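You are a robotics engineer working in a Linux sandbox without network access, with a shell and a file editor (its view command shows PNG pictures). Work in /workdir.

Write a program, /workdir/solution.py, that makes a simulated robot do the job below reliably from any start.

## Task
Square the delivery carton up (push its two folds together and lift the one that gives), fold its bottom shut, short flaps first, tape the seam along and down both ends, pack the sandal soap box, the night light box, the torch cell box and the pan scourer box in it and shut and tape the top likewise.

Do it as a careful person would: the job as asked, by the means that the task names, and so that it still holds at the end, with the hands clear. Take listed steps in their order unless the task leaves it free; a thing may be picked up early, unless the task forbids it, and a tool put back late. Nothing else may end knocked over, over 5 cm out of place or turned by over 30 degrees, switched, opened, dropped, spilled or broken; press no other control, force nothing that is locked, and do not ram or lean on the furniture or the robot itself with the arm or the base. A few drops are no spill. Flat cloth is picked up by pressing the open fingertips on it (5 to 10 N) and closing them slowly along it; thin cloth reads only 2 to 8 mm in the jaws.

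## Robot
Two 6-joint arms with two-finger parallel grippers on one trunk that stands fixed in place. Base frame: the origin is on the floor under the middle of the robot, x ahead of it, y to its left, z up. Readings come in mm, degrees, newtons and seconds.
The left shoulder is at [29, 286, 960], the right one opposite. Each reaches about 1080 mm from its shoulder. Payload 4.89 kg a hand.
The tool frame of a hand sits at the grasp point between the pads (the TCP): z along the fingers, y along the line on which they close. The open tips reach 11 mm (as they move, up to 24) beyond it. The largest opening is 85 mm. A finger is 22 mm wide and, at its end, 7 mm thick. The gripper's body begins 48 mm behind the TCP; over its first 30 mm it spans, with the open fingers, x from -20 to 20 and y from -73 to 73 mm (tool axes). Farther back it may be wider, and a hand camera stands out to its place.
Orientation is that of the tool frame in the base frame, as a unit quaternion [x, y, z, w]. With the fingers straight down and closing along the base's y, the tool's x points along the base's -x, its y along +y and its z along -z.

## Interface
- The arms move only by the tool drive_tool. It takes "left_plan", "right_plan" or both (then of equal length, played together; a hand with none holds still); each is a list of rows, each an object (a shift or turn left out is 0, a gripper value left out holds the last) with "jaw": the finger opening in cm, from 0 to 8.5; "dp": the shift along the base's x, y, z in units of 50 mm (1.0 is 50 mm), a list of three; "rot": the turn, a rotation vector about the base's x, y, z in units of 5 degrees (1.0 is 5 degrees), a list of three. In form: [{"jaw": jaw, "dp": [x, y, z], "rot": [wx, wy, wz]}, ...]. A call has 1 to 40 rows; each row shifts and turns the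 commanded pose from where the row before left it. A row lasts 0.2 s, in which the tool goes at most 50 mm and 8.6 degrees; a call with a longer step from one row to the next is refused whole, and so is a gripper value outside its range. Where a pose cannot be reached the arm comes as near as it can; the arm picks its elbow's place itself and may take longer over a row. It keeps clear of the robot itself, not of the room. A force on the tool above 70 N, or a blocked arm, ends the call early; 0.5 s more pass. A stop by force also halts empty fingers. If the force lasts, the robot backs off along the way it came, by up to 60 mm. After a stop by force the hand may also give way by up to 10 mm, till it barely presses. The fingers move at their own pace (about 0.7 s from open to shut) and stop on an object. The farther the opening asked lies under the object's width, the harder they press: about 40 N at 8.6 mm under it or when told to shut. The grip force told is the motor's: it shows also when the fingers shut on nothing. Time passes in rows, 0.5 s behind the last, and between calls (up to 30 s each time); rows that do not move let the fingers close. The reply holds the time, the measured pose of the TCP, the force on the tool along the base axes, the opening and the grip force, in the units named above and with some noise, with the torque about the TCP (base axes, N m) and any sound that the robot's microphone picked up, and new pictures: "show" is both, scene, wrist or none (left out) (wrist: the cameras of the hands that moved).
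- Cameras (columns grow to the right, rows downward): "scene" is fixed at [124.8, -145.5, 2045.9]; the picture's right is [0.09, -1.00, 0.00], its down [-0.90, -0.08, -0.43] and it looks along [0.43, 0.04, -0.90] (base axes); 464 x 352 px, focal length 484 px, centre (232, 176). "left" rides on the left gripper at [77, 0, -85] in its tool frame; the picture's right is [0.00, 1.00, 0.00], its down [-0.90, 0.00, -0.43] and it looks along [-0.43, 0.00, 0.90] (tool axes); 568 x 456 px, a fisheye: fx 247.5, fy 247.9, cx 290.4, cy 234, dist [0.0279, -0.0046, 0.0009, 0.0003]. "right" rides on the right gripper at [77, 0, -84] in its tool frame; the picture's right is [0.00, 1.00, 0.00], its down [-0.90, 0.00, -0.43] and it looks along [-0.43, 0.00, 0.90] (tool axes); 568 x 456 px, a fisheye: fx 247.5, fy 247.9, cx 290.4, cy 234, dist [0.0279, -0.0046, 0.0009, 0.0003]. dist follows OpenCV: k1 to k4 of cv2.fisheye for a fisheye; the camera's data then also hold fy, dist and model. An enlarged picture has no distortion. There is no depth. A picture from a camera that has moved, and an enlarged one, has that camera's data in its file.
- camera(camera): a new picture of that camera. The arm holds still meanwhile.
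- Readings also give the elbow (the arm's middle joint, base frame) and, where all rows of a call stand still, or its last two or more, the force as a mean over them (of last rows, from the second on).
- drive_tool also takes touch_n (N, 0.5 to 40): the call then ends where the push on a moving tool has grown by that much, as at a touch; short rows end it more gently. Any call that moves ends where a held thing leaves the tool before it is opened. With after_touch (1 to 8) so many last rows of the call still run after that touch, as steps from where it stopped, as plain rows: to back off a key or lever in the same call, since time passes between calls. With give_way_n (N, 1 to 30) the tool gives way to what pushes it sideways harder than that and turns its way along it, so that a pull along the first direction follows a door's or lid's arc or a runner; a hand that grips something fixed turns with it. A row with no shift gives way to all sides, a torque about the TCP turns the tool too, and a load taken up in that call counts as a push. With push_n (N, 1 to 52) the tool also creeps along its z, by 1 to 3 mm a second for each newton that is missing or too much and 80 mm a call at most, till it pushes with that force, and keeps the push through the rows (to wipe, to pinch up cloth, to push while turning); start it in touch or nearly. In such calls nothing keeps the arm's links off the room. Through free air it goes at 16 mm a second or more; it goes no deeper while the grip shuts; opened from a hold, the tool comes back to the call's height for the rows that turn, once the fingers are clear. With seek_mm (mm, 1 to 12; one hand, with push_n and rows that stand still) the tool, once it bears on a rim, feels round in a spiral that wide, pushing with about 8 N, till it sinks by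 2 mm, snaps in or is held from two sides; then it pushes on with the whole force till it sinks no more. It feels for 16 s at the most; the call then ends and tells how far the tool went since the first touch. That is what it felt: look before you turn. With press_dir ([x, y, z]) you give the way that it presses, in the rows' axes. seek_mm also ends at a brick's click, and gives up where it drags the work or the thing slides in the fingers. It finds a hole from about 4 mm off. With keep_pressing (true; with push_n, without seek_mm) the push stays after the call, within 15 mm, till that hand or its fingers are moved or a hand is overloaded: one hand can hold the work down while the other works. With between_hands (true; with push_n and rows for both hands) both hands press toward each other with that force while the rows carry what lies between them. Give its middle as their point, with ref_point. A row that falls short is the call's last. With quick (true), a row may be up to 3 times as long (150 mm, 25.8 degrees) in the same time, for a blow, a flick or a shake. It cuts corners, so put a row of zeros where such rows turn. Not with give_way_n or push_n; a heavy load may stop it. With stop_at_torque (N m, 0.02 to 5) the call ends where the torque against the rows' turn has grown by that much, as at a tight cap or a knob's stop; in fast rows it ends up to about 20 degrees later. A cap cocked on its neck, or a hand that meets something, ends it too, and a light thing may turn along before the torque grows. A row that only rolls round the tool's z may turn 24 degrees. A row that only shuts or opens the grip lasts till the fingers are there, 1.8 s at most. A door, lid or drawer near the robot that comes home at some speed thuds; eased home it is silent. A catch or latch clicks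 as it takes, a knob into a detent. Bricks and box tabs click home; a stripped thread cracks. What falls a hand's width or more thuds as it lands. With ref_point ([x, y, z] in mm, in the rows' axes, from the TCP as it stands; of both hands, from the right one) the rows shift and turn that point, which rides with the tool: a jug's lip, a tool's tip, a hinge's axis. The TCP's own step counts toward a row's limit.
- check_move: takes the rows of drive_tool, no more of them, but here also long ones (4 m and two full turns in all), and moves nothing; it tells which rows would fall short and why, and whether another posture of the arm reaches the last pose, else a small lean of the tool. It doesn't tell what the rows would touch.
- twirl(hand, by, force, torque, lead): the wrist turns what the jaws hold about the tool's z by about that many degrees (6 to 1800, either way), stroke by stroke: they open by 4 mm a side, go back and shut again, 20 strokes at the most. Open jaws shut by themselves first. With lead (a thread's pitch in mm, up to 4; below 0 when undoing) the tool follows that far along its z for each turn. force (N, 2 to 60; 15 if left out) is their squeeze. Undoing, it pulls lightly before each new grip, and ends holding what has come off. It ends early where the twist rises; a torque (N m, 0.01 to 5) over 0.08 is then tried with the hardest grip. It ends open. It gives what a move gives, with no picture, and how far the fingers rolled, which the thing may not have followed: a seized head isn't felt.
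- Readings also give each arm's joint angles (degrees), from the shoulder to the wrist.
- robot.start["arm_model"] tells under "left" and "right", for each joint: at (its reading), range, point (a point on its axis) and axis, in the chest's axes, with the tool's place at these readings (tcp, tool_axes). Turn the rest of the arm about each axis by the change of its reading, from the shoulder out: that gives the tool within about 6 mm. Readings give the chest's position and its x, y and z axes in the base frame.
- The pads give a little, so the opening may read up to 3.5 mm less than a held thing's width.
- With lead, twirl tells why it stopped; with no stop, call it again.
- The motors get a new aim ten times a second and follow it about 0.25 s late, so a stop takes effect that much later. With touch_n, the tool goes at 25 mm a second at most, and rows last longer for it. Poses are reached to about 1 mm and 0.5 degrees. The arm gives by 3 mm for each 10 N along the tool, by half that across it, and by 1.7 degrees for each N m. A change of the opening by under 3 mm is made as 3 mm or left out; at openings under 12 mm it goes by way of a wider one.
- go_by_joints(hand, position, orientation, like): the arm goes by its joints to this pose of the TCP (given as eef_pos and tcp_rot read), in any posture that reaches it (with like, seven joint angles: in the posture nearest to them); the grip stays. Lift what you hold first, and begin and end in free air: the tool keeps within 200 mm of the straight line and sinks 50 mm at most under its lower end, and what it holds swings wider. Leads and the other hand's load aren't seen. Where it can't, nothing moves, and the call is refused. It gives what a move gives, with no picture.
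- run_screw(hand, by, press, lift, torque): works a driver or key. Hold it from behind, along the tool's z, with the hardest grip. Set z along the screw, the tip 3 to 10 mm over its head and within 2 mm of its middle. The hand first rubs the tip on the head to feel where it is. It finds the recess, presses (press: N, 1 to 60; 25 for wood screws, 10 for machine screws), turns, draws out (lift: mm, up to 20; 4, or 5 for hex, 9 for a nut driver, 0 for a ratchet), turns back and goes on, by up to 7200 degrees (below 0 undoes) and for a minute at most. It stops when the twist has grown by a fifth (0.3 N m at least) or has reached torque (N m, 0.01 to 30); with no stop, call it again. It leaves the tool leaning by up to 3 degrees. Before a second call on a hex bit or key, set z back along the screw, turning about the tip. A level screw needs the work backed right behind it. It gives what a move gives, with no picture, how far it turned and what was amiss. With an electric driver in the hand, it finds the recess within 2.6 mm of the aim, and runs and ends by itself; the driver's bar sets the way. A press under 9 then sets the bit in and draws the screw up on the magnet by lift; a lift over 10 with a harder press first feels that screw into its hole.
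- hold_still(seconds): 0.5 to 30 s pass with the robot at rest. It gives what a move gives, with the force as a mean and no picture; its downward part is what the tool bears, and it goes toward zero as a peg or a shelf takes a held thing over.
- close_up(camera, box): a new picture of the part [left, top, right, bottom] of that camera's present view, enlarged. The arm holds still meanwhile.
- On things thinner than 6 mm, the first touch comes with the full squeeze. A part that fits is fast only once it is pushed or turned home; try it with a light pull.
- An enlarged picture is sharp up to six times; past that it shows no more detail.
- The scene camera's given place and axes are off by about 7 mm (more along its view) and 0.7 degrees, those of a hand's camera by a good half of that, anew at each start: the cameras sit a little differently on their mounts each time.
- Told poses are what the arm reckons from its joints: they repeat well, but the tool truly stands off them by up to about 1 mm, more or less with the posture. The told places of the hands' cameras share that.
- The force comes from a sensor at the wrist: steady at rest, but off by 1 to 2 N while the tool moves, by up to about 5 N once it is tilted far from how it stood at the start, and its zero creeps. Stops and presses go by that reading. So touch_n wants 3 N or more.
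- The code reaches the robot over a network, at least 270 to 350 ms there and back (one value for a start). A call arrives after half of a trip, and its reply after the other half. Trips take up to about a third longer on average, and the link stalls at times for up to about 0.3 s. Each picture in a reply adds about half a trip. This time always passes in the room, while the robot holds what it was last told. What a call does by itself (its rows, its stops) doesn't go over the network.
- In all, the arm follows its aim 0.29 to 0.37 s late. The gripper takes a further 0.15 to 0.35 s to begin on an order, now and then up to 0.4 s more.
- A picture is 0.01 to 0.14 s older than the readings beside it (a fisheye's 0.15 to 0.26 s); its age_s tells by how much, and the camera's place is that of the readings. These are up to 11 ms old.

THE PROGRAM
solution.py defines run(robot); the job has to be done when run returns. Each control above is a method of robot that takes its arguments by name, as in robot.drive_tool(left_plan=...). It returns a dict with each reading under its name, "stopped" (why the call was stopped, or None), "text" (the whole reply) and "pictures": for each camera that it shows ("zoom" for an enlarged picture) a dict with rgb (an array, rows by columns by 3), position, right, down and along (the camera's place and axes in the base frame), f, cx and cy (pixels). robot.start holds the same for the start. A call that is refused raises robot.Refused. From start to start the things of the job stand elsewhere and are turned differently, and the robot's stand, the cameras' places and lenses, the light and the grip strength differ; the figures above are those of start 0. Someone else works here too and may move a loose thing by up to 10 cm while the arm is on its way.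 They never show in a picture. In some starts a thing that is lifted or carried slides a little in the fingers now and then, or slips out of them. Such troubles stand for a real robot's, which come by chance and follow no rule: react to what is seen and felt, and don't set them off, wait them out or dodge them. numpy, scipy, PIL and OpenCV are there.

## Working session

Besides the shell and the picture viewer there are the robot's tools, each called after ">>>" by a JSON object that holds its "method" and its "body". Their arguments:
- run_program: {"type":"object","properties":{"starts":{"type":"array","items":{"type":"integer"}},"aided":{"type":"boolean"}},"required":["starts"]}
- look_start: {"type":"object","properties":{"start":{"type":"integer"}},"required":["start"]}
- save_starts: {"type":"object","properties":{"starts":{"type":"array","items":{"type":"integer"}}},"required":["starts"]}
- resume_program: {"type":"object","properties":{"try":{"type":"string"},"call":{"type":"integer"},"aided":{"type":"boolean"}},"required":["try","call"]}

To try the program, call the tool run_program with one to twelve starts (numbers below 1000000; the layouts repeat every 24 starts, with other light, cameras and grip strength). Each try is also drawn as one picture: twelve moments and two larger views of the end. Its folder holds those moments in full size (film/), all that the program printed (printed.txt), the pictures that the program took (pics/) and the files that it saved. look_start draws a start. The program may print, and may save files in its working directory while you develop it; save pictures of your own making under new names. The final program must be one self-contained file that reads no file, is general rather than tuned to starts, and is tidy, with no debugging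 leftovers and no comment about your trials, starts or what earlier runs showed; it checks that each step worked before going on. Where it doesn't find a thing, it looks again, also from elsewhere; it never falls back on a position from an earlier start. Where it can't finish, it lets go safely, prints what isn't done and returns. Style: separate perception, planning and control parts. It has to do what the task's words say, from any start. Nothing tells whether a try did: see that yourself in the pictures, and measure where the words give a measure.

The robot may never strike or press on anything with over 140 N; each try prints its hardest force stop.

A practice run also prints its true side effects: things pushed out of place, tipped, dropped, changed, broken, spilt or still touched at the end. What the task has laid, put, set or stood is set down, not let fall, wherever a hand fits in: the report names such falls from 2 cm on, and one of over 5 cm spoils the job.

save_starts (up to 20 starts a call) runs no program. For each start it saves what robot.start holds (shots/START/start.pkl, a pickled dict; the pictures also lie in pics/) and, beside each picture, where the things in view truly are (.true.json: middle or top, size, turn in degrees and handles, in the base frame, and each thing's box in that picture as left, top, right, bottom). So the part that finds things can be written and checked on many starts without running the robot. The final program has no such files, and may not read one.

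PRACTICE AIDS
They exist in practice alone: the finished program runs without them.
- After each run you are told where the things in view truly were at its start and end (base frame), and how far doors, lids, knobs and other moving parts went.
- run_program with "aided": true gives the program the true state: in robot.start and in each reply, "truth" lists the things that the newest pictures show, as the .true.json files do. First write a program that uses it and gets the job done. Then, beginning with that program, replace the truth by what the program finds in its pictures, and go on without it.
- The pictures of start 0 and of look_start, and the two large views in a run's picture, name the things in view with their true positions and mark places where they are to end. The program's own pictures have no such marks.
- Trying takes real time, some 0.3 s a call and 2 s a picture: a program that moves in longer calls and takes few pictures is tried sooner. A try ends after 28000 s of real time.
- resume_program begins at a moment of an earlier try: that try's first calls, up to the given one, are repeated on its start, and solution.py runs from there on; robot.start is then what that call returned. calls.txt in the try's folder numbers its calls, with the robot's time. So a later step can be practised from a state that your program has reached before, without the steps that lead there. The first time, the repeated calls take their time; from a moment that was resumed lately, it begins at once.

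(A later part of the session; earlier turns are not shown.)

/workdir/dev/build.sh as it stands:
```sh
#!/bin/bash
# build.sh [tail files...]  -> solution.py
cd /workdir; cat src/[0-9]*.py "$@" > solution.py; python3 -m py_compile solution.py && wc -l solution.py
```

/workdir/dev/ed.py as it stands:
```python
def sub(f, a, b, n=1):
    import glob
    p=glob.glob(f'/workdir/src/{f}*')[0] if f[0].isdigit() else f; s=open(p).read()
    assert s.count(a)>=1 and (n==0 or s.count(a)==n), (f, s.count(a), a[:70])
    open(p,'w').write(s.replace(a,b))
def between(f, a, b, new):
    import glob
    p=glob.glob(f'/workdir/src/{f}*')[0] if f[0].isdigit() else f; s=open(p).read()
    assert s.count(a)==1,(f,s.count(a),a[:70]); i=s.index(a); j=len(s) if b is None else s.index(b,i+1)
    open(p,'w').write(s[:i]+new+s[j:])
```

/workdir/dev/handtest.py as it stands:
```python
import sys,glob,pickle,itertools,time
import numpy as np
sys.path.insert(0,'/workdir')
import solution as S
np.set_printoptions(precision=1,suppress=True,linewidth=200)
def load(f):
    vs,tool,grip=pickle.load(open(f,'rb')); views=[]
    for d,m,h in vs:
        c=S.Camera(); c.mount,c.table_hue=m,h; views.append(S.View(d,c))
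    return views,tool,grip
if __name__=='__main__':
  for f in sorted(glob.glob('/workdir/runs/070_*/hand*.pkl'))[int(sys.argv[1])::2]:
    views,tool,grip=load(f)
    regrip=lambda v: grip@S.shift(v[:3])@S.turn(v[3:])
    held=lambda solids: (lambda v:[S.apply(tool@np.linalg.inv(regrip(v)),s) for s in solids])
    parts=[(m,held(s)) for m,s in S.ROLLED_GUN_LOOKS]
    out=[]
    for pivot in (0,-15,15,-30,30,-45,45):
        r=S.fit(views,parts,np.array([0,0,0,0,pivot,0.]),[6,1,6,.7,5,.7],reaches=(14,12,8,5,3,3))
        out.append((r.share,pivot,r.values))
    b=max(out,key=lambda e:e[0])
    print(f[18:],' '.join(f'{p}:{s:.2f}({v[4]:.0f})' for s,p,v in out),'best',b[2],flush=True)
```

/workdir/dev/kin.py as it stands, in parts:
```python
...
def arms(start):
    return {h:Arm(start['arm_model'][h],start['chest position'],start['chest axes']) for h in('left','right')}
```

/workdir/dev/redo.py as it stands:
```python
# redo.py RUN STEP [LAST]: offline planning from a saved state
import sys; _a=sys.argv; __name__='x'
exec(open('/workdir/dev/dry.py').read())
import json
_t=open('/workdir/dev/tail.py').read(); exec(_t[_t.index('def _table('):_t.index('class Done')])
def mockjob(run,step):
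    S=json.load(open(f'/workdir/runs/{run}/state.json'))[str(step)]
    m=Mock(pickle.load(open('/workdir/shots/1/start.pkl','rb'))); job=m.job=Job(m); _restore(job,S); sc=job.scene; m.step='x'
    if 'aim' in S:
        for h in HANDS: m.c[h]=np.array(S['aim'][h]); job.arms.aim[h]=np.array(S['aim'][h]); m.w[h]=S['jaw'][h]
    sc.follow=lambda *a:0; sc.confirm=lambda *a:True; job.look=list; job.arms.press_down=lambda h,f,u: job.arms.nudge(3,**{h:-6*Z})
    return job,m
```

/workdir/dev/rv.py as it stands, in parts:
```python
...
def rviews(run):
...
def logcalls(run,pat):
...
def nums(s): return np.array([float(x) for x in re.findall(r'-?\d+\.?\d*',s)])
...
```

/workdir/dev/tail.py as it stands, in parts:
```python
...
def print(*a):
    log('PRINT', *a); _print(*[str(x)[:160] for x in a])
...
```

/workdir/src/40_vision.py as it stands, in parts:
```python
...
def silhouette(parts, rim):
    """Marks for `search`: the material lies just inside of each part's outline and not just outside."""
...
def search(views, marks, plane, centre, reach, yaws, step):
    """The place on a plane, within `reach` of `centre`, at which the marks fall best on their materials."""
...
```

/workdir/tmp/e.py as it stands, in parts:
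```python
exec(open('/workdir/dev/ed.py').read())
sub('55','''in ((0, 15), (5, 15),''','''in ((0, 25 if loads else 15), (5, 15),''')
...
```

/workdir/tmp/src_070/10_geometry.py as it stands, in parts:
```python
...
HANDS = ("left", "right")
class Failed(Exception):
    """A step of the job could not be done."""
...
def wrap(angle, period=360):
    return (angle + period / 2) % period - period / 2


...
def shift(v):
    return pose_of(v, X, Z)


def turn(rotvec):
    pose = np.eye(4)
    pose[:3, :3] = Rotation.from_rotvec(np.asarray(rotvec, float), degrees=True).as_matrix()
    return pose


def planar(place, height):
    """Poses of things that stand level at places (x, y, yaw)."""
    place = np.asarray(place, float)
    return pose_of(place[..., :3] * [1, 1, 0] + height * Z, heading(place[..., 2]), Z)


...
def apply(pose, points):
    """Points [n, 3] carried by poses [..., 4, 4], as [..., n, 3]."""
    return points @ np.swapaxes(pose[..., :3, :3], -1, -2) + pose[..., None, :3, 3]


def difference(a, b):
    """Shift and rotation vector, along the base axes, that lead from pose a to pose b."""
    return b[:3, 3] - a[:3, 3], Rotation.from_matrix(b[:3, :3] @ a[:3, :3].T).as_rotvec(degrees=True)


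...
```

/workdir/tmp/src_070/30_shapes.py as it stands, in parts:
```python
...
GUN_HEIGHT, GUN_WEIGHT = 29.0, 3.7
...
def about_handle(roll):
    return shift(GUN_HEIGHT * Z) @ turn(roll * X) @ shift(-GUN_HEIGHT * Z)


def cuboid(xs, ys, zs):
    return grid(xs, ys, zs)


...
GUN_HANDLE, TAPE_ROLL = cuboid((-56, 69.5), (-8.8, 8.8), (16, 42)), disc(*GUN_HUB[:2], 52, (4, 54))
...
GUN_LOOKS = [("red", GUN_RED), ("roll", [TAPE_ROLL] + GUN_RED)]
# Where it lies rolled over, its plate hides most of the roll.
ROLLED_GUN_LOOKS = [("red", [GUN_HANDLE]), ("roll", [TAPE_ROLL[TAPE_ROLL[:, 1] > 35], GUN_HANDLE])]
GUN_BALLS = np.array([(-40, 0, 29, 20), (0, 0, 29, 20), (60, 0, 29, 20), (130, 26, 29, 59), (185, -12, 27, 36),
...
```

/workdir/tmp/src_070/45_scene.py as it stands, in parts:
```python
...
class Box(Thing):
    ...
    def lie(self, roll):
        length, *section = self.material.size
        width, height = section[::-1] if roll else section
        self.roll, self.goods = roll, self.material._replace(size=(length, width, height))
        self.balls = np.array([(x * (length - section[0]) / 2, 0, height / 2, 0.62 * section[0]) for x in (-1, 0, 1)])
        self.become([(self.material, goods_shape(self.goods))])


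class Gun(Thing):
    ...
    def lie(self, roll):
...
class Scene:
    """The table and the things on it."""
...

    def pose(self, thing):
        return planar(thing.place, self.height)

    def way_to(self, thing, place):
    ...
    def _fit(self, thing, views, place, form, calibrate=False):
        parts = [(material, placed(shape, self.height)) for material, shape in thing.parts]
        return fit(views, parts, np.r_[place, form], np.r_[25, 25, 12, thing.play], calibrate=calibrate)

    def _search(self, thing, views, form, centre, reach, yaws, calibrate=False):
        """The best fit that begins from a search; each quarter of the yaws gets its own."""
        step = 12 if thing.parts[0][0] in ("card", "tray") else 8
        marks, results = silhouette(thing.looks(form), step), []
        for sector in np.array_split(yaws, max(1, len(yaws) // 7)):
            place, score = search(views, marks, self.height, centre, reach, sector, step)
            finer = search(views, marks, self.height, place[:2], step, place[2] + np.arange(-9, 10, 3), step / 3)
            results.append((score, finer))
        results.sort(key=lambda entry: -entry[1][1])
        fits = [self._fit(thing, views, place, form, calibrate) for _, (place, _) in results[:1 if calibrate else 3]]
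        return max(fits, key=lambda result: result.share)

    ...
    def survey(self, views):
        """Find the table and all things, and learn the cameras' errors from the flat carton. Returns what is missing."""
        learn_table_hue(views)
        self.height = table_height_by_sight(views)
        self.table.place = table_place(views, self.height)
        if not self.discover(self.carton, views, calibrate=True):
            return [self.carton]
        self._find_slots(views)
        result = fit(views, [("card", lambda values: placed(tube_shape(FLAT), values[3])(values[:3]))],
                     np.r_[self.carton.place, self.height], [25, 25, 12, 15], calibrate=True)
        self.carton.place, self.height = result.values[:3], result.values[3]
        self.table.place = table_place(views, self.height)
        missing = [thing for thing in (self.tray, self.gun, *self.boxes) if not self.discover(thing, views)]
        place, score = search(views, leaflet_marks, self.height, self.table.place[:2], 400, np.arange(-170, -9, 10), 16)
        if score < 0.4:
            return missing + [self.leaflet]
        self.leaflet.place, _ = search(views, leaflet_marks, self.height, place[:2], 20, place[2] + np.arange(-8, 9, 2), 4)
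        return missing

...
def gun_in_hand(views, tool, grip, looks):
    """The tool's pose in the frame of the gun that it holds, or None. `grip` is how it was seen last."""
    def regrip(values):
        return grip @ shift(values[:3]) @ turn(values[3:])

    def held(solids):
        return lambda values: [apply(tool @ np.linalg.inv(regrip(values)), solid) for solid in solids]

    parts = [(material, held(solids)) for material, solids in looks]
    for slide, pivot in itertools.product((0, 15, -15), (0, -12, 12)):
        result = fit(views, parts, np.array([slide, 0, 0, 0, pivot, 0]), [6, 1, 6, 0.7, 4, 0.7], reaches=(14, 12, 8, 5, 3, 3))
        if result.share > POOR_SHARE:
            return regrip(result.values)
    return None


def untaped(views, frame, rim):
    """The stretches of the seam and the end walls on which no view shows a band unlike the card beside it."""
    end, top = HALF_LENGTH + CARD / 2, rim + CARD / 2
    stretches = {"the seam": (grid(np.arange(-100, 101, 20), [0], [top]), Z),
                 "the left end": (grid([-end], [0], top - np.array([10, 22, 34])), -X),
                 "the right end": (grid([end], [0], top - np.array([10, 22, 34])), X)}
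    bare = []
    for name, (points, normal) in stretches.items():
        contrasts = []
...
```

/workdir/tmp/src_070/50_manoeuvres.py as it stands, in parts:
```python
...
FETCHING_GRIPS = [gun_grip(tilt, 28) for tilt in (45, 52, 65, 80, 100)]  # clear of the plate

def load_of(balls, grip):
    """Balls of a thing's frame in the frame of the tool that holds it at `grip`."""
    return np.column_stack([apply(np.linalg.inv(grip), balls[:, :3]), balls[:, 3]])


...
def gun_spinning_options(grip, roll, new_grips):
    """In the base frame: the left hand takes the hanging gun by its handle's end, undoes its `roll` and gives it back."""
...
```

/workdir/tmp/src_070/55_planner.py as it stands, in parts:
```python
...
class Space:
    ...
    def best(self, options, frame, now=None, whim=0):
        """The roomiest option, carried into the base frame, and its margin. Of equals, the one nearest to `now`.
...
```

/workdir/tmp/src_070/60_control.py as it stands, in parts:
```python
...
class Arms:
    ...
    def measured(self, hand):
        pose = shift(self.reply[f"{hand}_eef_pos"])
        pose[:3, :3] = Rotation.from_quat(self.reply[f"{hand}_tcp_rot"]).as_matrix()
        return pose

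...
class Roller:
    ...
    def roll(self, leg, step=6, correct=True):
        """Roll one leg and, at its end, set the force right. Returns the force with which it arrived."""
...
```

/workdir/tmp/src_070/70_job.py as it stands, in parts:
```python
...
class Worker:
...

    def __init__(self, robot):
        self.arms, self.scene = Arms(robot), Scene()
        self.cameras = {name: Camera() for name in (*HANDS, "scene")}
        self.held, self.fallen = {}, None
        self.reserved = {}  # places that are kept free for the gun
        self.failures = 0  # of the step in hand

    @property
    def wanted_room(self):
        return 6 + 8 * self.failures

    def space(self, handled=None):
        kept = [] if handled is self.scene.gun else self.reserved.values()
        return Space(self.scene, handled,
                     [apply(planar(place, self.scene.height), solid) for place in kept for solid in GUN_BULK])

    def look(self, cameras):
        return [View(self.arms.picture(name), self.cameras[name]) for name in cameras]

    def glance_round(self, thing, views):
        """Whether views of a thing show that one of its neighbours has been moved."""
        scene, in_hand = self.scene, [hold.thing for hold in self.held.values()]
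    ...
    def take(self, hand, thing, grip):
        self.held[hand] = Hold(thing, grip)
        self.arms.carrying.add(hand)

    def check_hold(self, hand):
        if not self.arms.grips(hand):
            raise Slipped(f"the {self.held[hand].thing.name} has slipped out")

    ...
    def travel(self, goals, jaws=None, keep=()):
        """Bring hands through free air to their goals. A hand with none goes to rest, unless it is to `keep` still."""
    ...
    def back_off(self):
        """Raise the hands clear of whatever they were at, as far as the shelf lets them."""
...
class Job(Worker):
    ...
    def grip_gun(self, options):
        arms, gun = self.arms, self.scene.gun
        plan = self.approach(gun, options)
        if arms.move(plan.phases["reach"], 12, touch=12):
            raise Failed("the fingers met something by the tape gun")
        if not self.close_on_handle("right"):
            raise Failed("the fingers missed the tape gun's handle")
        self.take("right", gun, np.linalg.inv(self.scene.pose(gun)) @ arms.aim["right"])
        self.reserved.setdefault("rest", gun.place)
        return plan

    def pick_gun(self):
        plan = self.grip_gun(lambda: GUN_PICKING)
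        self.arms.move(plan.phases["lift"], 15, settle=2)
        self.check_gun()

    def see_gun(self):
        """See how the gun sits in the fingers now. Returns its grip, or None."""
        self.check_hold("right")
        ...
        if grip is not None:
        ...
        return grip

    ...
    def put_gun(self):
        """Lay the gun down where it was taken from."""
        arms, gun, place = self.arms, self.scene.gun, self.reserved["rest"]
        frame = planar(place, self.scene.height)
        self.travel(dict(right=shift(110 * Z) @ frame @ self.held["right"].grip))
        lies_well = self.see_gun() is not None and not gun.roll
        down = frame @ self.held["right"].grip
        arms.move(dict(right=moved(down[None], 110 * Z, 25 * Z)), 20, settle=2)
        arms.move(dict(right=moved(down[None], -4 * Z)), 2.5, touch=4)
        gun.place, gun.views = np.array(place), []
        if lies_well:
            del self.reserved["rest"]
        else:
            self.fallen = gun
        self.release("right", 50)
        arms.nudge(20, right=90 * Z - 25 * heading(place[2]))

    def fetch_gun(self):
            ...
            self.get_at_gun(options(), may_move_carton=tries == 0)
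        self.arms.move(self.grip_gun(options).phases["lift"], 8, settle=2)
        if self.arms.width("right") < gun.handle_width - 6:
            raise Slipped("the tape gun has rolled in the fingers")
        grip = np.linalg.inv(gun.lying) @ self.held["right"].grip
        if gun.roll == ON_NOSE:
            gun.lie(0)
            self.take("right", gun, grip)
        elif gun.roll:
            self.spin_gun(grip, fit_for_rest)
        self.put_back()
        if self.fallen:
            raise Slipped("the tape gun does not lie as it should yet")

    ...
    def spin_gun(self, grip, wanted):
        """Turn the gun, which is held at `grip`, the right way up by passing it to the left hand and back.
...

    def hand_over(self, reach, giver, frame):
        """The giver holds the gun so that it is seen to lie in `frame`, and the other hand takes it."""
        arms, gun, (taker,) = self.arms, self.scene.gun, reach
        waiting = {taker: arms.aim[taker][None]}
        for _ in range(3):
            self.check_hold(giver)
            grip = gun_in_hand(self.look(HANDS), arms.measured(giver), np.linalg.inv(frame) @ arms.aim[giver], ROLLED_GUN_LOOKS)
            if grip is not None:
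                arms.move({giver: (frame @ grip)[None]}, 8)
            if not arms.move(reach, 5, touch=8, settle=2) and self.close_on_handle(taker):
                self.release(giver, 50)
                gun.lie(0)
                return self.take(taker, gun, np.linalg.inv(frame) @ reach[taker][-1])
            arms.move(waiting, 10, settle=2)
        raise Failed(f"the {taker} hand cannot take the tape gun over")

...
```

```bash
cd /workdir && python3 - <<'E'
exec(open('/workdir/dev/ed.py').read())
sub('45','''    def pose(self, thing):
        return planar(thing.place, self.height)
''','''    @property
    def top(self):
        return shift(self.height * Z)

    def pose(self, thing):
        return planar(thing.place, self.height)
''')
sub('45','search(views, marks, self.height,','search(views, marks, self.top,',2)
sub('45','search(views, leaflet_marks, self.height,','search(views, leaflet_marks, self.top,',2)
sub('45','''            return regrip(result.values)
    return None
''','''            return regrip(result.values)
    return None


def hanging_gun(views, tool, grip):
    """The same for a gun that may have swung far between the pads, which takes views from two sides."""
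    pads = tool @ turn(-90 * X)
    between_pads = turn(90 * X) @ np.linalg.inv(grip)
    looks = [(material, [apply(between_pads, solid) for solid in solids]) for material, solids in HANGING_GUN_LOOKS]
    swing, _ = search(views, silhouette(looks, 4), pads, (0, 0), 36, np.arange(-60, 61, 4), 3)
    return gun_in_hand(views, tool, np.linalg.inv(pads @ planar(swing, 0) @ between_pads) @ tool, HANGING_GUN_LOOKS)
''')
sub('30','''# Where it lies rolled over, its plate hides most of the roll.
''','''ROUNDED_HANDLE = np.vstack([cuboid((-54, 68), (-10.5, 10.5), (16, 42)), cuboid((-54, 68), (-7, 7), (12.5, 45.5)),
                            cuboid((-57, 71), (-7, 7), (16, 42))])
HANGING_GUN_LOOKS = [("red", [ROUNDED_HANDLE]), ("roll", [TAPE_ROLL, ROUNDED_HANDLE])]
# Where it lies rolled over, its plate hides most of the roll.
''')
sub('70','''gun_in_hand(self.look(HANDS), arms.measured(giver), np.linalg.inv(frame) @ arms.aim[giver], ROLLED_GUN_LOOKS)''','''hanging_gun(self.look(HANDS), arms.measured(giver), np.linalg.inv(frame) @ arms.aim[giver])''')
E
dev/build.sh; cat > tmp/h3.py <<'E'
import sys; sys.path.insert(0,'/workdir/dev')
from handtest import *
for f in sorted(glob.glob('/workdir/runs/070_*/hand*.pkl')):
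    views,tool,grip=load(f); g=S.hanging_gun(views,tool,grip)
    tilt=lambda g: np.degrees(np.arccos(g[0,2]))
    print(f[18:], f'{tilt(grip):.0f} -> {tilt(g):.0f}', grip[:3,3], g[:3,3])
E
OMP_NUM_THREADS=1 python3 tmp/h3.py
cat > tmp/h4.py <<'E'
exec(open('/workdir/dev/rv.py').read())
import itertools
OLD=list(ROLLED_GUN_LOOKS)
NEW=[("red",[ROUNDED_HANDLE]),("roll",[TAPE_ROLL[TAPE_ROLL[:,1]>35],ROUNDED_HANDLE])]
for run in sorted(os.path.basename(d) for d in glob.glob('/workdir/runs/070_*'))[int(sys.argv[1])::2]:
    V=rviews(run); S=json.load(open(f'/workdir/runs/{run}/state.json'))['1']
    for calls,l in logcalls(run,'rediscover tape gun True'):
        n=nums(l); place,roll,true=n[:3],int(n[3]),n[4:]
        if not roll: continue
        out=[]
        for looks in (OLD,NEW):
            ROLLED_GUN_LOOKS[:]=looks
            sc=Scene(); sc.height=S['height']; sc.gun.lie(roll)
            r=sc._fit(sc.gun,[V[c] for c in calls],place,[])
            h=apply(planar(r.values,sc.height)@sc.gun.lying,np.array([0,0,GUN_HEIGHT]))
            out.append(f'{r.share:.2f} err {h.ravel()-true[:3]} {wrap(r.values[2]-true[3]):.1f}')
        print(run,roll,*out)
E
export OMP_NUM_THREADS=1; (python3 tmp/h4.py 0 > tmp/h0.txt &  python3 tmp/h4.py 1 > tmp/h1.txt; wait); sort tmp/h0.txt tmp/h1.txt
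```

```text
2626 solution.py
start118/hand517.pkl 103 -> 77 [21.9 -0.  20.6] [15.7 -0.1 17.1]
start135/hand198.pkl 85 -> 61 [16.2  7.  29. ] [15.6  7.3 28.9]
start135/hand206.pkl 0 -> 22 [-35.4   0.1  28.1] [-40.2   7.3  28.8]
start24/hand117.pkl 100 -> 61 [16.2  7.  29. ] [13.2  7.1 28.7]
start30/hand109.pkl 65 -> 58 [16.2  7.  29. ] [14.5  3.7 28.7]
start30/hand158.pkl 100 -> 61 [11.5  5.3 29. ] [ 6.5 -0.7 28.9]
start31/hand104.pkl 65 -> 59 [16.2  7.  29. ] [16.1  3.8 28.7]
start31/hand113.pkl 0 -> 8 [-35.6   0.3  28.8] [-36.8   8.5  28.2]
start31/hand206.pkl 65 -> 58 [16.2  7.  29. ] [15.4  4.3 28.9]
start31/hand214.pkl 0 -> 8 [-35.2   0.1  28.5] [-35.3   7.9  28.6]
start38/hand111.pkl 65 -> 58 [16.2  7.  29. ] [11.7  3.3 29. ]
start38/hand120.pkl 0 -> 3 [-35.4  -0.2  29.5] [-40.3  10.5  28.8]
start38/hand176.pkl 85 -> 61 [16.2  7.  29. ] [11.   5.6 28.7]
start38/hand183.pkl 97 -> 62 [27.2  7.4 28.9] [12.6  3.2 28.9]
start38/hand190.pkl 99 -> 60 [23.8  2.5 28.8] [11.4  7.3 28.6]
start38/hand199.pkl 0 -> 14 [-35.7  -0.7  28.7] [-57.6  17.7  28.4]
start38/hand203.pkl 1 -> 16 [-35.3  -0.1  27.1] [-57.8  17.6  28.5]
start5010/hand108.pkl 85 -> 61 [16.2  7.  29. ] [12.4  4.2 29.3]
start5010/hand224.pkl 65 -> 58 [16.2  7.  29. ] [14.8  3.9 29.2]
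start5010/hand232.pkl 0 -> 8 [-35.2  -0.1  29.9] [-36.1   5.6  28.8]
start51/hand322.pkl 100 -> 65 [16.2  7.  29. ] [14.6  1.8 28.6]
start51/hand328.pkl 100 -> 64 [16.2  7.  29. ] [14.5  2.5 28.6]
start51/hand334.pkl 100 -> 65 [16.2  7.  29. ] [14.9  1.3 28.5]
start51/hand372.pkl 65 -> 56 [11.5  5.3 29. ] [ 8.7  4.1 28.8]
start51/hand381.pkl 0 -> 13 [-35.9   0.4  29.3] [-39.9  10.1  28.6]
start92/hand190.pkl 65 -> 59 [16.2  7.  29. ] [13.4  2.9 28.8]
start92/hand273.pkl 85 -> 64 [11.5  5.3 29. ] [10.2  3.8 29. ]
start93/hand204.pkl 65 -> 58 [16.2  7.  29. ] [17.3  7.7 28.6]
start93/hand213.pkl 0 -> 20 [-34.6   0.3  29.2] [-51.3   6.6  28.9]
070_start118 180 0.65 err [-2.1 -1.1  2. ] -0.0 0.65 err [-2.6 -0.2  2. ] -0.3
070_start118 180 0.67 err [-1.7 -1.9  2. ] -0.6 0.70 err [-1.6 -1.8  2. ] -0.8
070_start118 270 0.75 err [-3.1 -1.6  1.5] -0.0 0.76 err [-2.7 -1.2  1.5] 0.1
070_start118 270 0.75 err [-3.5 -1.5  1.5] -0.9 0.76 err [-3.  -1.   1.5] -0.7
070_start118 270 0.76 err [-2.4 -2.1  1.5] -0.7 0.77 err [-2.  -1.5  1.5] -0.6
070_start118 270 0.76 err [-2.5 -2.   1.5] -0.3 0.77 err [-2.1 -1.5  1.5] -0.2
070_start118 270 0.76 err [-2.8 -1.3  1.5] -0.3 0.78 err [-2.4 -0.7  1.5] -0.1
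070_start118 270 0.77 err [-2.6 -2.   1.5] -0.5 0.76 err [-2.1 -1.6  1.5] -0.4
070_start118 270 0.78 err [-2.4 -2.8  1.5] -0.7 0.77 err [-2.3 -2.3  1.5] -0.6
070_start118 270 0.78 err [-3.2 -2.   1.5] -0.8 0.80 err [-3.  -1.3  1.5] -0.6
070_start118 270 0.78 err [-3.5 -1.7  1.5] -0.3 0.80 err [-3.2 -1.   1.5] -0.1
070_start118 270 0.79 err [-3.1 -2.2  1.5] -0.2 0.80 err [-2.8 -1.5  1.5] 0.0
070_start118 270 0.79 err [-3.2 -1.7  1.5] -0.9 0.78 err [-3.  -1.   1.5] -0.7
070_start118 270 0.79 err [-3.4 -1.9  1.5] -0.1 0.80 err [-3.2 -1.2  1.5] 0.0
070_start118 270 0.80 err [-2.6 -0.9  1.5] -0.5 0.79 err [-2.4 -0.3  1.5] -0.3
070_start118 270 0.80 err [-2.7 -1.2  1.5] -0.8 0.79 err [-2.4 -0.6  1.5] -0.6
070_start118 270 0.80 err [-2.7 -1.8  1.5] -0.2 0.78 err [-2.5 -1.2  1.5] 0.1
070_start118 270 0.80 err [-3.1 -2.2  1.5] -0.4 0.78 err [-2.9 -1.8  1.5] -0.2
070_start135 -90 0.54 err [ 1.3  1.6 -0.8] 3.9 0.72 err [-0.1  1.2 -0.8] 0.0
070_start135 270 0.77 err [-0.  -0.7  1.2] -0.1 0.73 err [ 0.  -0.1  1.2] -0.2
070_start24 180 0.85 err [-1.4 -0.7  2.8] 0.9 0.85 err [-1.3 -0.6  2.8] 1.1
070_start24 270 0.76 err [-0.6 -1.   2.3] -1.0 0.76 err [-0.7 -0.2  2.3] -1.1
070_start30 270 0.72 err [-0.9 -0.2  1.3] 0.4 0.73 err [-0.5 -0.5  1.3] 0.5
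070_start30 270 0.77 err [-0.   0.9  1.3] -0.8 0.77 err [0.4 0.9 1.3] -0.8
070_start31 270 0.73 err [-2.4 -0.6  1.1] 0.2 0.75 err [-2.1 -0.8  1.1] 0.3
070_start31 270 0.74 err [-3.4 -0.9  1.1] -0.4 0.76 err [-3.1 -1.1  1.1] -0.3
070_start38 270 0.74 err [-0.3 -2.2  1.5] -0.6 0.73 err [-0.3 -1.3  1.5] -0.9
070_start38 270 0.74 err [-1.  -0.9  1.5] -0.3 0.75 err [-0.5 -1.1  1.5] -0.2
070_start5010 270 0.59 err [-0.6  2.7  1.1] -0.8 0.75 err [0.7 2.  1.1] -0.9
070_start5010 270 0.73 err [-1.3  0.7  1.1] -1.1 0.75 err [-0.9  0.5  1.1] -1.0
070_start51 270 0.57 err [ 0.2 -2.   1.9] 0.6 0.70 err [ 0.2 -1.6  1.9] 0.8
070_start51 270 0.58 err [ 1.2 -0.   1.9] -0.0 0.70 err [ 2.5 -0.6  1.9] 0.1
070_start51 270 0.73 err [-0.  -0.2  1.9] 0.4 0.73 err [-0.2 -0.3  1.9] 0.2
070_start92 -90 0.64 err [-0.2 -3.1 -0.7] 4.1 0.61 err [ 0.5 -1.8 -0.7] 0.5
070_start92 270 0.49 err [-2.6 -2.3 -5.7] 0.2 0.64 err [-3.2 -2.2 -5.7] 0.0
070_start92 270 0.58 err [-1.4 -0.9  1.3] -0.1 0.68 err [-0.7 -0.3  1.3] -0.2
070_start93 -90 0.48 err [-1.5 -5.4 -1.1] 3.0 0.71 err [-1.5 -4.7 -1.1] -0.8
070_start93 270 0.54 err [-0.8  0.6  0.9] 0.4 0.64 err [-0.6  3.8  0.9] -1.0
```

```bash
cd /workdir && grep -E "PRINT|rediscover|place for|rake_gun|slide_gun|== " runs/070_start118/log.txt | sed -n 8,75p | cut -c1-170; echo; grep -E "PRINT|rediscover|place for|rake_gun|slide_gun|== " runs/070_start139/log.txt | sed -n 8,50p | cut -c1-170; ls runs/070_start118/film | head -30
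```

```text
== 5 drop 0 (call 79, t 271)
    place for carton [ 739.4 -124.6  -40. ]
PRINT Could not drop 0: what the right hand held has slipped out
    rediscover tape gun True [1090.5 -574.9  139.7] 270  TRUE [1093. -573.  772.  140.]
== 5 drop 0 (call 121, t 391)
  124 t409 rake_gun:2331 r11 R[ 978.8 -489.8  871.8] F[2.  0.5 3.6] w0/17 stopped in row 11 (right hand): the force on the tool changed by as mu
  125 t411 rake_gun:2332 r3 R[ 978.6 -489.8  871.8] F[1.6 0.3 7.3] w0/16 
  126 t412 rake_gun:2332 r3 R[ 978.6 -489.8  871.7] F[1.6 0.  8.6] w0/18 
  127 t419 rake_gun:2333 r30 R[ 844.1 -487.3  867.9] F[2.  0.3 1.4] w0/18 
  128 t422 rake_gun:2334 r9 R[ 873.9 -487.5  958.7] F[2.1 0.  1. ] w0/17 
    rediscover tape gun True [1088.4 -579.   135.9] 270  TRUE [1091. -577.  772.  136.]
  144 t468 rake_gun:2331 r11 R[ 982.2 -487.5  872. ] F[ 1.8 -0.4  2.6] w0/16 stopped in row 11 (right hand): the force on the tool changed by as mu
  145 t470 rake_gun:2332 r3 R[ 981.8 -487.5  871.9] F[3.2 0.1 6.3] w0/17 
  146 t471 rake_gun:2332 r3 R[ 982.1 -487.4  871.9] F[ 2.3 -0.6  7.4] w0/17 
  147 t473 rake_gun:2332 r3 R[ 982.1 -487.4  871.9] F[ 1.4 -0.8  9.4] w0/17 
  148 t480 rake_gun:2333 r30 R[ 847.6 -485.3  866.2] F[1.8 0.1 1.5] w0/16 
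  149 t483 rake_gun:2334 r9 R[ 877.3 -485.4  958.1] F[ 2.5 -0.2  1.5] w0/17 
    rediscover tape gun True [1087.9 -579.4  136.2] 270  TRUE [1090. -577.  772.  137.]
  165 t528 rake_gun:2331 r11 R[ 981.  -488.7  872. ] F[1.9 0.  2.7] w0/17 stopped in row 11 (right hand): the force on the tool changed by as mu
  166 t530 rake_gun:2332 r3 R[ 980.9 -488.7  872. ] F[1.5 0.  6.2] w0/17 
  167 t531 rake_gun:2332 r3 R[ 980.8 -488.7  871.9] F[1.3 0.1 9.1] w0/17 
  168 t538 rake_gun:2333 r30 R[ 846.8 -485.9  867. ] F[ 2.1 -0.9  1.2] w0/17 
  169 t541 rake_gun:2334 r9 R[ 876.4 -485.7  958.5] F[1.8 0.1 0.8] w0/18 
    rediscover tape gun True [1082.7 -583.3  133.6] 270  TRUE [1085. -581.  772.  134.]
  185 t586 rake_gun:2331 r11 R[ 980.5 -488.2  871.9] F[ 2.5 -0.7  3.3] w0/16 stopped in row 11 (right hand): the force on the tool changed by as mu
  186 t588 rake_gun:2332 r3 R[ 980.4 -488.2  871.8] F[ 2.1 -0.7  6.9] w0/16 
  187 t590 rake_gun:2332 r3 R[ 980.4 -488.2  871.8] F[ 2.2 -0.6  8.6] w0/17 
  188 t596 rake_gun:2333 r30 R[ 845.4 -482.7  867.9] F[ 2.  -0.3  0.6] w0/16 
  189 t599 rake_gun:2334 r9 R[ 875.3 -483.2  958.4] F[2.  0.1 1.1] w0/16 
    rediscover tape gun True [1097.9 -590.1  135.2] 270  TRUE [1101. -588.  772.  136.]
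  205 t647 rake_gun:2331 r11 R[ 992.5 -497.6  871.9] F[ 2.4 -0.4  1.8] w0/11 stopped in row 11 (right hand): the force on the tool changed by as mu
  206 t648 rake_gun:2332 r4 R[ 992.4 -497.5  871.8] F[ 1.9 -0.5  5.5] w0/11 
  207 t650 rake_gun:2332 r3 R[ 992.4 -497.5  871.7] F[ 1.7 -0.1  8.7] w0/11 
  208 t657 rake_gun:2333 r30 R[ 858.4 -491.7  866. ] F[2.6 0.2 1.5] w0/11 
  209 t660 rake_gun:2334 r9 R[ 888.4 -491.8  958.2] F[ 2.2 -0.5  0.7] w0/12 
    rediscover tape gun True [1092.6 -593.4  133.4] 270  TRUE [1095. -591.  772.  134.]
PRINT Could not drop 0: there is no room to work on the tape gun
== 5 drop 0 (call 226, t 705)
  229 t718 rake_gun:2331 r11 R[ 990.8 -497.7  871.9] F[ 2.6 -0.2  2.5] w0/17 stopped in row 11 (right hand): the force on the tool changed by as mu
  230 t719 rake_gun:2332 r3 R[ 990.7 -497.7  871.8] F[ 2.4 -0.3  6.4] w0/17 
  231 t721 rake_gun:2332 r3 R[ 990.7 -497.7  871.8] F[ 2.3 -0.4  7.9] w0/17 
  232 t722 rake_gun:2332 r3 R[ 990.6 -497.7  871.8] F[ 2.2 -0.4  9.4] w0/17 
  233 t729 rake_gun:2333 r30 R[ 856.9 -491.9  866.5] F[ 1.8 -0.7  0.7] w0/17 
  234 t732 rake_gun:2334 r9 R[ 885.9 -492.9  958.4] F[1.9 0.1 1. ] w0/16 
    rediscover tape gun True [1108.4 -600.3  136. ] 270  TRUE [1111. -598.  772.  136.]
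  250 t782 rake_gun:2331 r11 R[ 995.2 -508.6  871.6] F[ 4.1 -0.4  2.3] w0/12 stopped in row 11 (right hand): the force on the tool changed by as mu
  251 t784 rake_gun:2332 r4 R[ 995.  -508.4  871.5] F[3.6 0.1 6.1] w0/12 
  252 t785 rake_gun:2332 r3 R[ 994.8 -508.2  871.5] F[ 3.6 -0.1  9.3] w0/12 
  253 t792 rake_gun:2333 r30 R[ 860.7 -499.9  867.1] F[ 3.6 -0.9  1.6] w0/12 
  254 t795 rake_gun:2334 r9 R[ 891.3 -501.2  952.9] F[ 3.3 -0.2  1.5] w0/12 
    rediscover tape gun True [1120.1 -604.5  137.8] 270  TRUE [1123. -602.  772.  138.]
  270 t846 rake_gun:2331 r11 R[1004.6 -516.   871.6] F[ 3.1 -1.   3.3] w0/15 stopped in row 11 (right hand): the force on the tool changed by as mu
  271 t848 rake_gun:2332 r4 R[1004.4 -515.8  871.5] F[ 2.7 -0.6  7.3] w0/15 
  272 t849 rake_gun:2332 r3 R[1004.1 -515.6  871.4] F[ 2.8 -0.7 10.1] w0/15 
  273 t856 rake_gun:2333 r30 R[ 870.3 -507.6  866.4] F[ 3.6 -0.7  1. ] w0/15 
  274 t859 rake_gun:2334 r8 R[ 899.7 -509.1  953.4] F[ 3.  -1.3  1.1] w0/16 
    rediscover tape gun True [1130.6 -608.9  138.4] 270  TRUE [1133. -606.  772.  139.]
  290 t908 rake_gun:2331 r11 R[1020.8 -521.1  871.8] F[ 3.  -1.   1.8] w0/16 stopped in row 11 (right hand): the force on the tool changed by as mu
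  291 t910 rake_gun:2332 r3 R[1020.7 -521.1  871.8] F[ 2.6 -0.8  5.8] w0/16 
  292 t912 rake_gun:2332 r3 R[1020.7 -521.   871.7] F[ 2.4 -1.1  7. ] w0/16 
  293 t913 rake_gun:2332 r3 R[1020.6 -521.   871.7] F[ 1.6 -0.5  9.9] w0/17 
  294 t920 rake_gun:2333 r30 R[ 886.  -512.5  866.5] F[ 2.8 -0.8  1.3] w0/17 
  295 t923 rake_gun:2334 r9 R[ 915.7 -514.4  958.7] F[ 1.5 -0.4  1.1] w0/16 
    rediscover tape gun True [1126.6 -617.6  135.7] 270  TRUE [1129. -616.  772.  136.]
  311 t972 rake_gun:2331 r11 R[1013.8 -523.9  871.4] F[ 3.  -0.8  2.9] w0/17 stopped in row 11 (right hand): the force on the tool changed by as mu
  312 t974 rake_gun:2332 r4 R[1014.  -524.   871.4] F[2.4 0.2 6.9] w0/17 
  313 t975 rake_gun:2332 r3 R[1013.6 -523.7  871.3] F[ 1.9 -0.4  9.9] w0/17 
  314 t982 rake_gun:2333 r30 R[ 879.9 -512.6  866.6] F[ 4.5 -1.   1.3] w0/17 

    place for carton [ 713.4 -221.7  -30. ]
PRINT Could not drop 0: what the right hand held has slipped out
== 5 drop 0 (call 105, t 385)
== 6 drop 1 (call 105, t 385)
PRINT Could not drop 1: there is no room to work on the tape gun
== 6 drop 1 (call 114, t 413)
    place for tape gun [1031.8 -439.8   32.7]
  119 t427 slide_gun:2379 r9 R[1055.8 -424.6  772.1] F[1.4 2.4 1.4] w22/25 
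  121 t431 slide_gun:2383 r5 R[1034.9 -438.6  857.2] F[1.3 0.6 1.1] w50/0 
PRINT Could not drop 1: what the right hand held has slipped out
    rediscover tape gun True [1072.8 -566.1   65.9] 0  TRUE [1072. -565.  769.   65.]
== 6 drop 1 (call 152, t 535)
PRINT Could not drop 1: the tape gun is out of reach
== 6 drop 1 (call 156, t 555)
PRINT Could not drop 1: the tape gun is out of reach
== 6 drop 1 (call 158, t 560)
PRINT Could not drop 1: the tape gun is out of reach
PRINT Not done: drop 1; drop 2
00_0s.png
01_39s.png
02_95s.png
03_173s.png
04_256s.png
05_409s.png
06_586s.png
07_920s.png
08_1081s.png
09_1266s.png
10_1567s.png
11_1795s.png
```

```bash
cd /workdir && python3 - <<'E'
exec(open('/workdir/dev/ed.py').read())
sub('30','''ROLLED_GUN_LOOKS = [("red", [GUN_HANDLE]), ("roll", [TAPE_ROLL[TAPE_ROLL[:, 1] > 35], GUN_HANDLE])]''',
'''ROLLED_GUN_LOOKS = [("red", [ROUNDED_HANDLE]), ("roll", [TAPE_ROLL[TAPE_ROLL[:, 1] > 35], ROUNDED_HANDLE])]''')
sub('70','''        elif gun.roll:
            self.spin_gun(grip, fit_for_rest)
''','''        elif gun.roll:
            self.back_off()
            self.spin_gun(swung(grip), fit_for_rest)
''')
sub('70','''        arms, gun = self.arms, self.scene.gun
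        unrolled = about_handle(gun.roll) @ grip
        for new_grips in (wanted, FETCHING_GRIPS):
            plan, margin = self.space(gun).best(gun_spinning_options(unrolled, gun.roll, new_grips), np.eye(4), arms.aim)
            if margin > -6:
                break
        else:
            raise Failed("there is no room to turn the tape gun over")
        self.travel({hand: poses[0] for hand, poses in plan.phases["hover"].items()}, plan.jaws)
        frame = arms.aim["right"] @ np.linalg.inv(unrolled)
''','''        arms, gun = self.arms, self.scene.gun
        for looks_left in (1, 0):
            self.take("right", gun, gun.lying @ grip)
            unrolled = about_handle(gun.roll) @ grip
            for new_grips in (wanted, FETCHING_GRIPS):
                plan, margin = self.space(gun).best(gun_spinning_options(unrolled, gun.roll, new_grips), np.eye(4), arms.aim)
                if margin > -6:
                    break
            else:
                raise Failed("there is no room to turn the tape gun over")
            self.travel({hand: poses[0] for hand, poses in plan.phases["hover"].items()}, plan.jaws)
            seen = self.see_hanging_gun("right", grip) if looks_left else None
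            if seen is None or np.linalg.norm(difference(grip, seen)[1]) < 10:
                break
            grip = seen
        frame = arms.aim["right"] @ np.linalg.inv(unrolled)
''')
sub('70','''    def hand_over(self, reach, giver, frame):''','''    def see_hanging_gun(self, hand, grip):
        self.check_hold(hand)
        return hanging_gun(self.look(HANDS), self.arms.measured(hand), grip)

    def hand_over(self, reach, giver, frame):''')
sub('70','''            self.check_hold(giver)
            grip = hanging_gun(self.look(HANDS), arms.measured(giver), np.linalg.inv(frame) @ arms.aim[giver])
''','''            grip = self.see_hanging_gun(giver, np.linalg.inv(frame) @ arms.aim[giver])
''')
sub('70','''        lies_well = self.see_gun() is not None and not gun.roll
''','''        lies_well = not gun.roll and self.see_gun() is not None
''')
sub('50','''def load_of(balls, grip):''','''def swung(grip):
    """Taken steeply and lifted, the gun swings between the pads till its handle's end meets the hand."""
    return grip @ turn(max(math.degrees(math.acos(grip[0, 2])) - 60, 0) * Y)


def load_of(balls, grip):''')
E
grep -n "def route" -A42 src/55_planner.py; sed -n 1,125p src/60_control.py
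```

```text
139:    def route(self, starts, goals, jaws, loads, still):
140-        """Both hands' poses along a way, by the joints, from `starts` to `goals` that keeps clear of everything.
141-
142-        The hands named in `still` make no detours. Loads are kept low and well within the table's edges.
143-        """
144-        random = np.random.default_rng(0)
145-        for scattered, gap in ((0, 25 if loads else 15), (5, 15), (12, 15), (12, 9), (12, 4)):
146-            detours = np.vstack([DETOURS, random.normal([-50, 0, 60], 110, (scattered, 3))])
147-            way = common_way(*(self._roadmap(hand, starts[hand], goals[hand], jaws[hand], loads.get(hand),
148-                                             None if hand in still else detours, gap) for hand in HANDS), gap)
149-            if way:
150-                return way
151-        raise Failed("there is no clear way for the arms")
152-
153-    def _peril(self, points):
154-        """Roughly, the chance that what falls from these points tumbles off the table."""
155-        tumble = 0.7 * np.maximum(points[..., 2] - self.scene.height, 1)
156-        return 1 / (1 + (np.maximum(self.scene.room_on_table(points), 0) / tumble) ** 3)
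157-
158-    def _roadmap(self, hand, start, goal, jaw, load, detours, gap):
159-        """An arm's clear moves between stations; the first two stations are its start and its goal."""
160-        ends = arm_body(hand, np.array([start, goal]), jaw, load)
161-        stations = ends.joints
162-        if detours is not None:
163-            poses = [REST[hand][None], shift(detours) @ start, shift(detours) @ goal]
164-            if load is not None:
165-                poses += [shift(LOADED_DETOURS) @ blend(start, goal, t) for t in (0.15, 0.5, 0.85)]
166-            others = arm_body(hand, np.vstack(poses), jaw, load)
167-            stations = np.vstack([stations, others.joints[self.margin(others) > 0]])
168-        first, second = np.triu_indices(len(stations))
169-        t = np.linspace(0, 1, 25)[:, None]
170-        poses = forward_kinematics(hand, (1 - t) * stations[first, None] + t * stations[second, None])[0]
171-        body = arm_body(hand, poses, jaw, load)
172-        wanted = wanted_gaps(gap, body.centres, ends.centres, self.margin(ends))
173-        clear = ((self.gaps(body) >= wanted).all(-1) & (body.room >= wanted.max(-1))).all(-1)
174-        steps = np.linalg.norm(np.diff(body.centres, axis=1), axis=-1).max(-1)
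175-        if load is not None:
176-            steps *= 1 + 10 * self._peril(body.centres[:, 1:, -len(load):].mean(-2))
177-        travels = steps.sum(-1)
178-        moves, lengths = {}, np.full((len(stations),) * 2, np.inf)
179-        for k in np.flatnonzero(clear):
180-            for key, order in (((first[k], second[k]), 1), ((second[k], first[k]), -1)):
181-                moves[key], lengths[key] = (poses[k, ::order], body._replace(centres=body.centres[k, ::order])), travels[k]
# ======================================================================================
# Control: the arms' moves
# ======================================================================================
def rows_between(a, b, step):
    """How many rows of at most `step` mm, and a turn to match, lead from one pose to another."""
    move, rotvec = difference(a, b)
    return max(np.linalg.norm(move) / step, np.linalg.norm(rotvec) / np.clip(step / 4, 3, 8.2))


class Arms:
    """Drives both tools along lists of poses and keeps the latest readings."""

    def __init__(self, robot):
        self.robot, self.reply = robot, robot.start
        self.aim = {hand: self.measured(hand) for hand in HANDS}
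        self.jaw = {hand: 85.0 for hand in HANDS}
        self.carrying = set()
        self.sounds = ""

    def measured(self, hand):
        pose = shift(self.reply[f"{hand}_eef_pos"])
        pose[:3, :3] = Rotation.from_quat(self.reply[f"{hand}_tcp_rot"]).as_matrix()
        return pose

    def force(self, hand):
        return np.array(self.reply[f"{hand}_ft_force"], float)

    def width(self, hand):
        return self.reply[f"{hand}_width"]

    def grips(self, hand):
        return self.reply[f"{hand}_finger_force"] > 5 and self.width(hand) > 12

    def picture(self, camera):
        return self.robot.camera(camera=camera)["pictures"][camera]

    def wait(self, seconds):
        self.reply = self.robot.hold_still(seconds=seconds)

    def set_jaws(self, **jaws):
        self.jaw.update(jaws)
        self.move({hand: self.aim[hand][None] for hand in jaws}, settle=2)

    def shut_evenly(self, hand):
        """Shut a hand, and let it give way if one finger meets something firm before the other."""
        unloaded, across = self.force(hand), self.aim[hand][:3, 1]
        self.set_jaws(**{hand: 0})
        for _ in range(3):
            push = (self.force(hand) - unloaded) @ across
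            if abs(push) > 6:
                self.nudge(3, **{hand: across * np.clip(push / 2, -6, 6)})

    def nudge(self, step=10, touch=None, **shifts):
        return self.move({hand: moved(self.aim[hand][None], by) for hand, by in shifts.items()}, step, touch, settle=2)

    def move(self, paths, step=25, touch=None, settle=0):
        """Take the hands through their poses, in step with each other. Returns whether a touch ended it."""
        rows, goal_of_row = {hand: [] for hand in paths}, []
        for k in range(max(map(len, paths.values()))):
            goals = {hand: path[min(k, len(path) - 1)] for hand, path in paths.items()}
            count = max(1, math.ceil(max(rows_between(self.aim[hand], goals[hand], step) for hand in paths)))
            for hand, goal in goals.items():
                move, rotvec = difference(self.aim[hand], goal)
                rows[hand] += [self._row(hand, move / count, rotvec / count)] * count
            self.aim.update(goals)
            goal_of_row += [k] * count
        for hand in paths:
            rows[hand] += [self._row(hand, 0 * Z, 0 * Z)] * settle
        goal_of_row += goal_of_row[-1:] * settle
        for first in range(0, len(goal_of_row), 40):
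            stop = self._drive({hand: plan[first:first + 40] for hand, plan in rows.items()}, touch)
            if stop and "held thing left" in stop:
                row, hand = re.search(r"row (\d+) \((\w+) hand", stop).groups()
                if hand in self.carrying:
                    raise Slipped(f"what the {hand} hand held has slipped out")
                k = goal_of_row[min(first + int(row), len(goal_of_row)) - 1]
                return self.move({hand: path[min(k, len(path) - 1):] for hand, path in paths.items()}, step, touch, settle)
            if stop and touch and "changed by" in stop:
                return True
            if stop:
                raise Failed(stop)
        for hand in paths:
            if rows_between(self.aim[hand], self.measured(hand), 30) > 1:
                self.forget_aims()
                raise Failed(f"the {hand} hand did not get where it was sent")
        return False

    def glide(self, paths, step):
        """Follow a dense way through free air in as few rows as its speed allows."""
        kept, last = [], 0
        for k in range(1, len(paths["left"])):
            if k - 1 > last and max(rows_between(path[last], path[k], step) for path in paths.values()) > 1:
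                last = k - 1
                kept.append(last)
        self.move({hand: path[kept + [-1]] for hand, path in paths.items()}, step, settle=2)

    def forget_aims(self, hands=HANDS):
        """Go on from where the tools are, as the robot does after a stop."""
        self.aim.update({hand: self.measured(hand) for hand in hands})

    def press_down(self, hand, force, unloaded):
        """Lower a hand until it presses with about `force`; `unloaded` is the reading in free air. Returns how far it went."""
        top = self.aim[hand][2, 3]
        for _ in range(8):
            missing = force - (self.force(hand) - unloaded)[2]
            if missing < 3:
                return top - self.aim[hand][2, 3]
            self.nudge(3, **{hand: -Z * min(missing / 3, 5)})
        raise Failed(f"the {hand} hand finds nothing firm to press on")

    def _row(self, hand, move, rotvec):
        return {"jaw": float(self.jaw[hand]) / 10, "dp": (move / 50).tolist(), "rot": (rotvec / 5).tolist()}

    def _drive(self, rows, touch):
        options = {"touch_n": touch} if touch else {}
        self.reply = self.robot.drive_tool(**{f"{hand}_plan": plan for hand, plan in rows.items()}, **options)
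        self.sounds += " ".join(re.findall(r"heard:.*", self.reply["text"]))
        stop = self.reply["stopped"] or " ".join(re.findall(r".*out of reach.*", self.reply["text"]))
        if stop:
            self.forget_aims()
        return stop


class Roller:
    """Rolls the gun along legs of its track, pressed on with a steady force.
```

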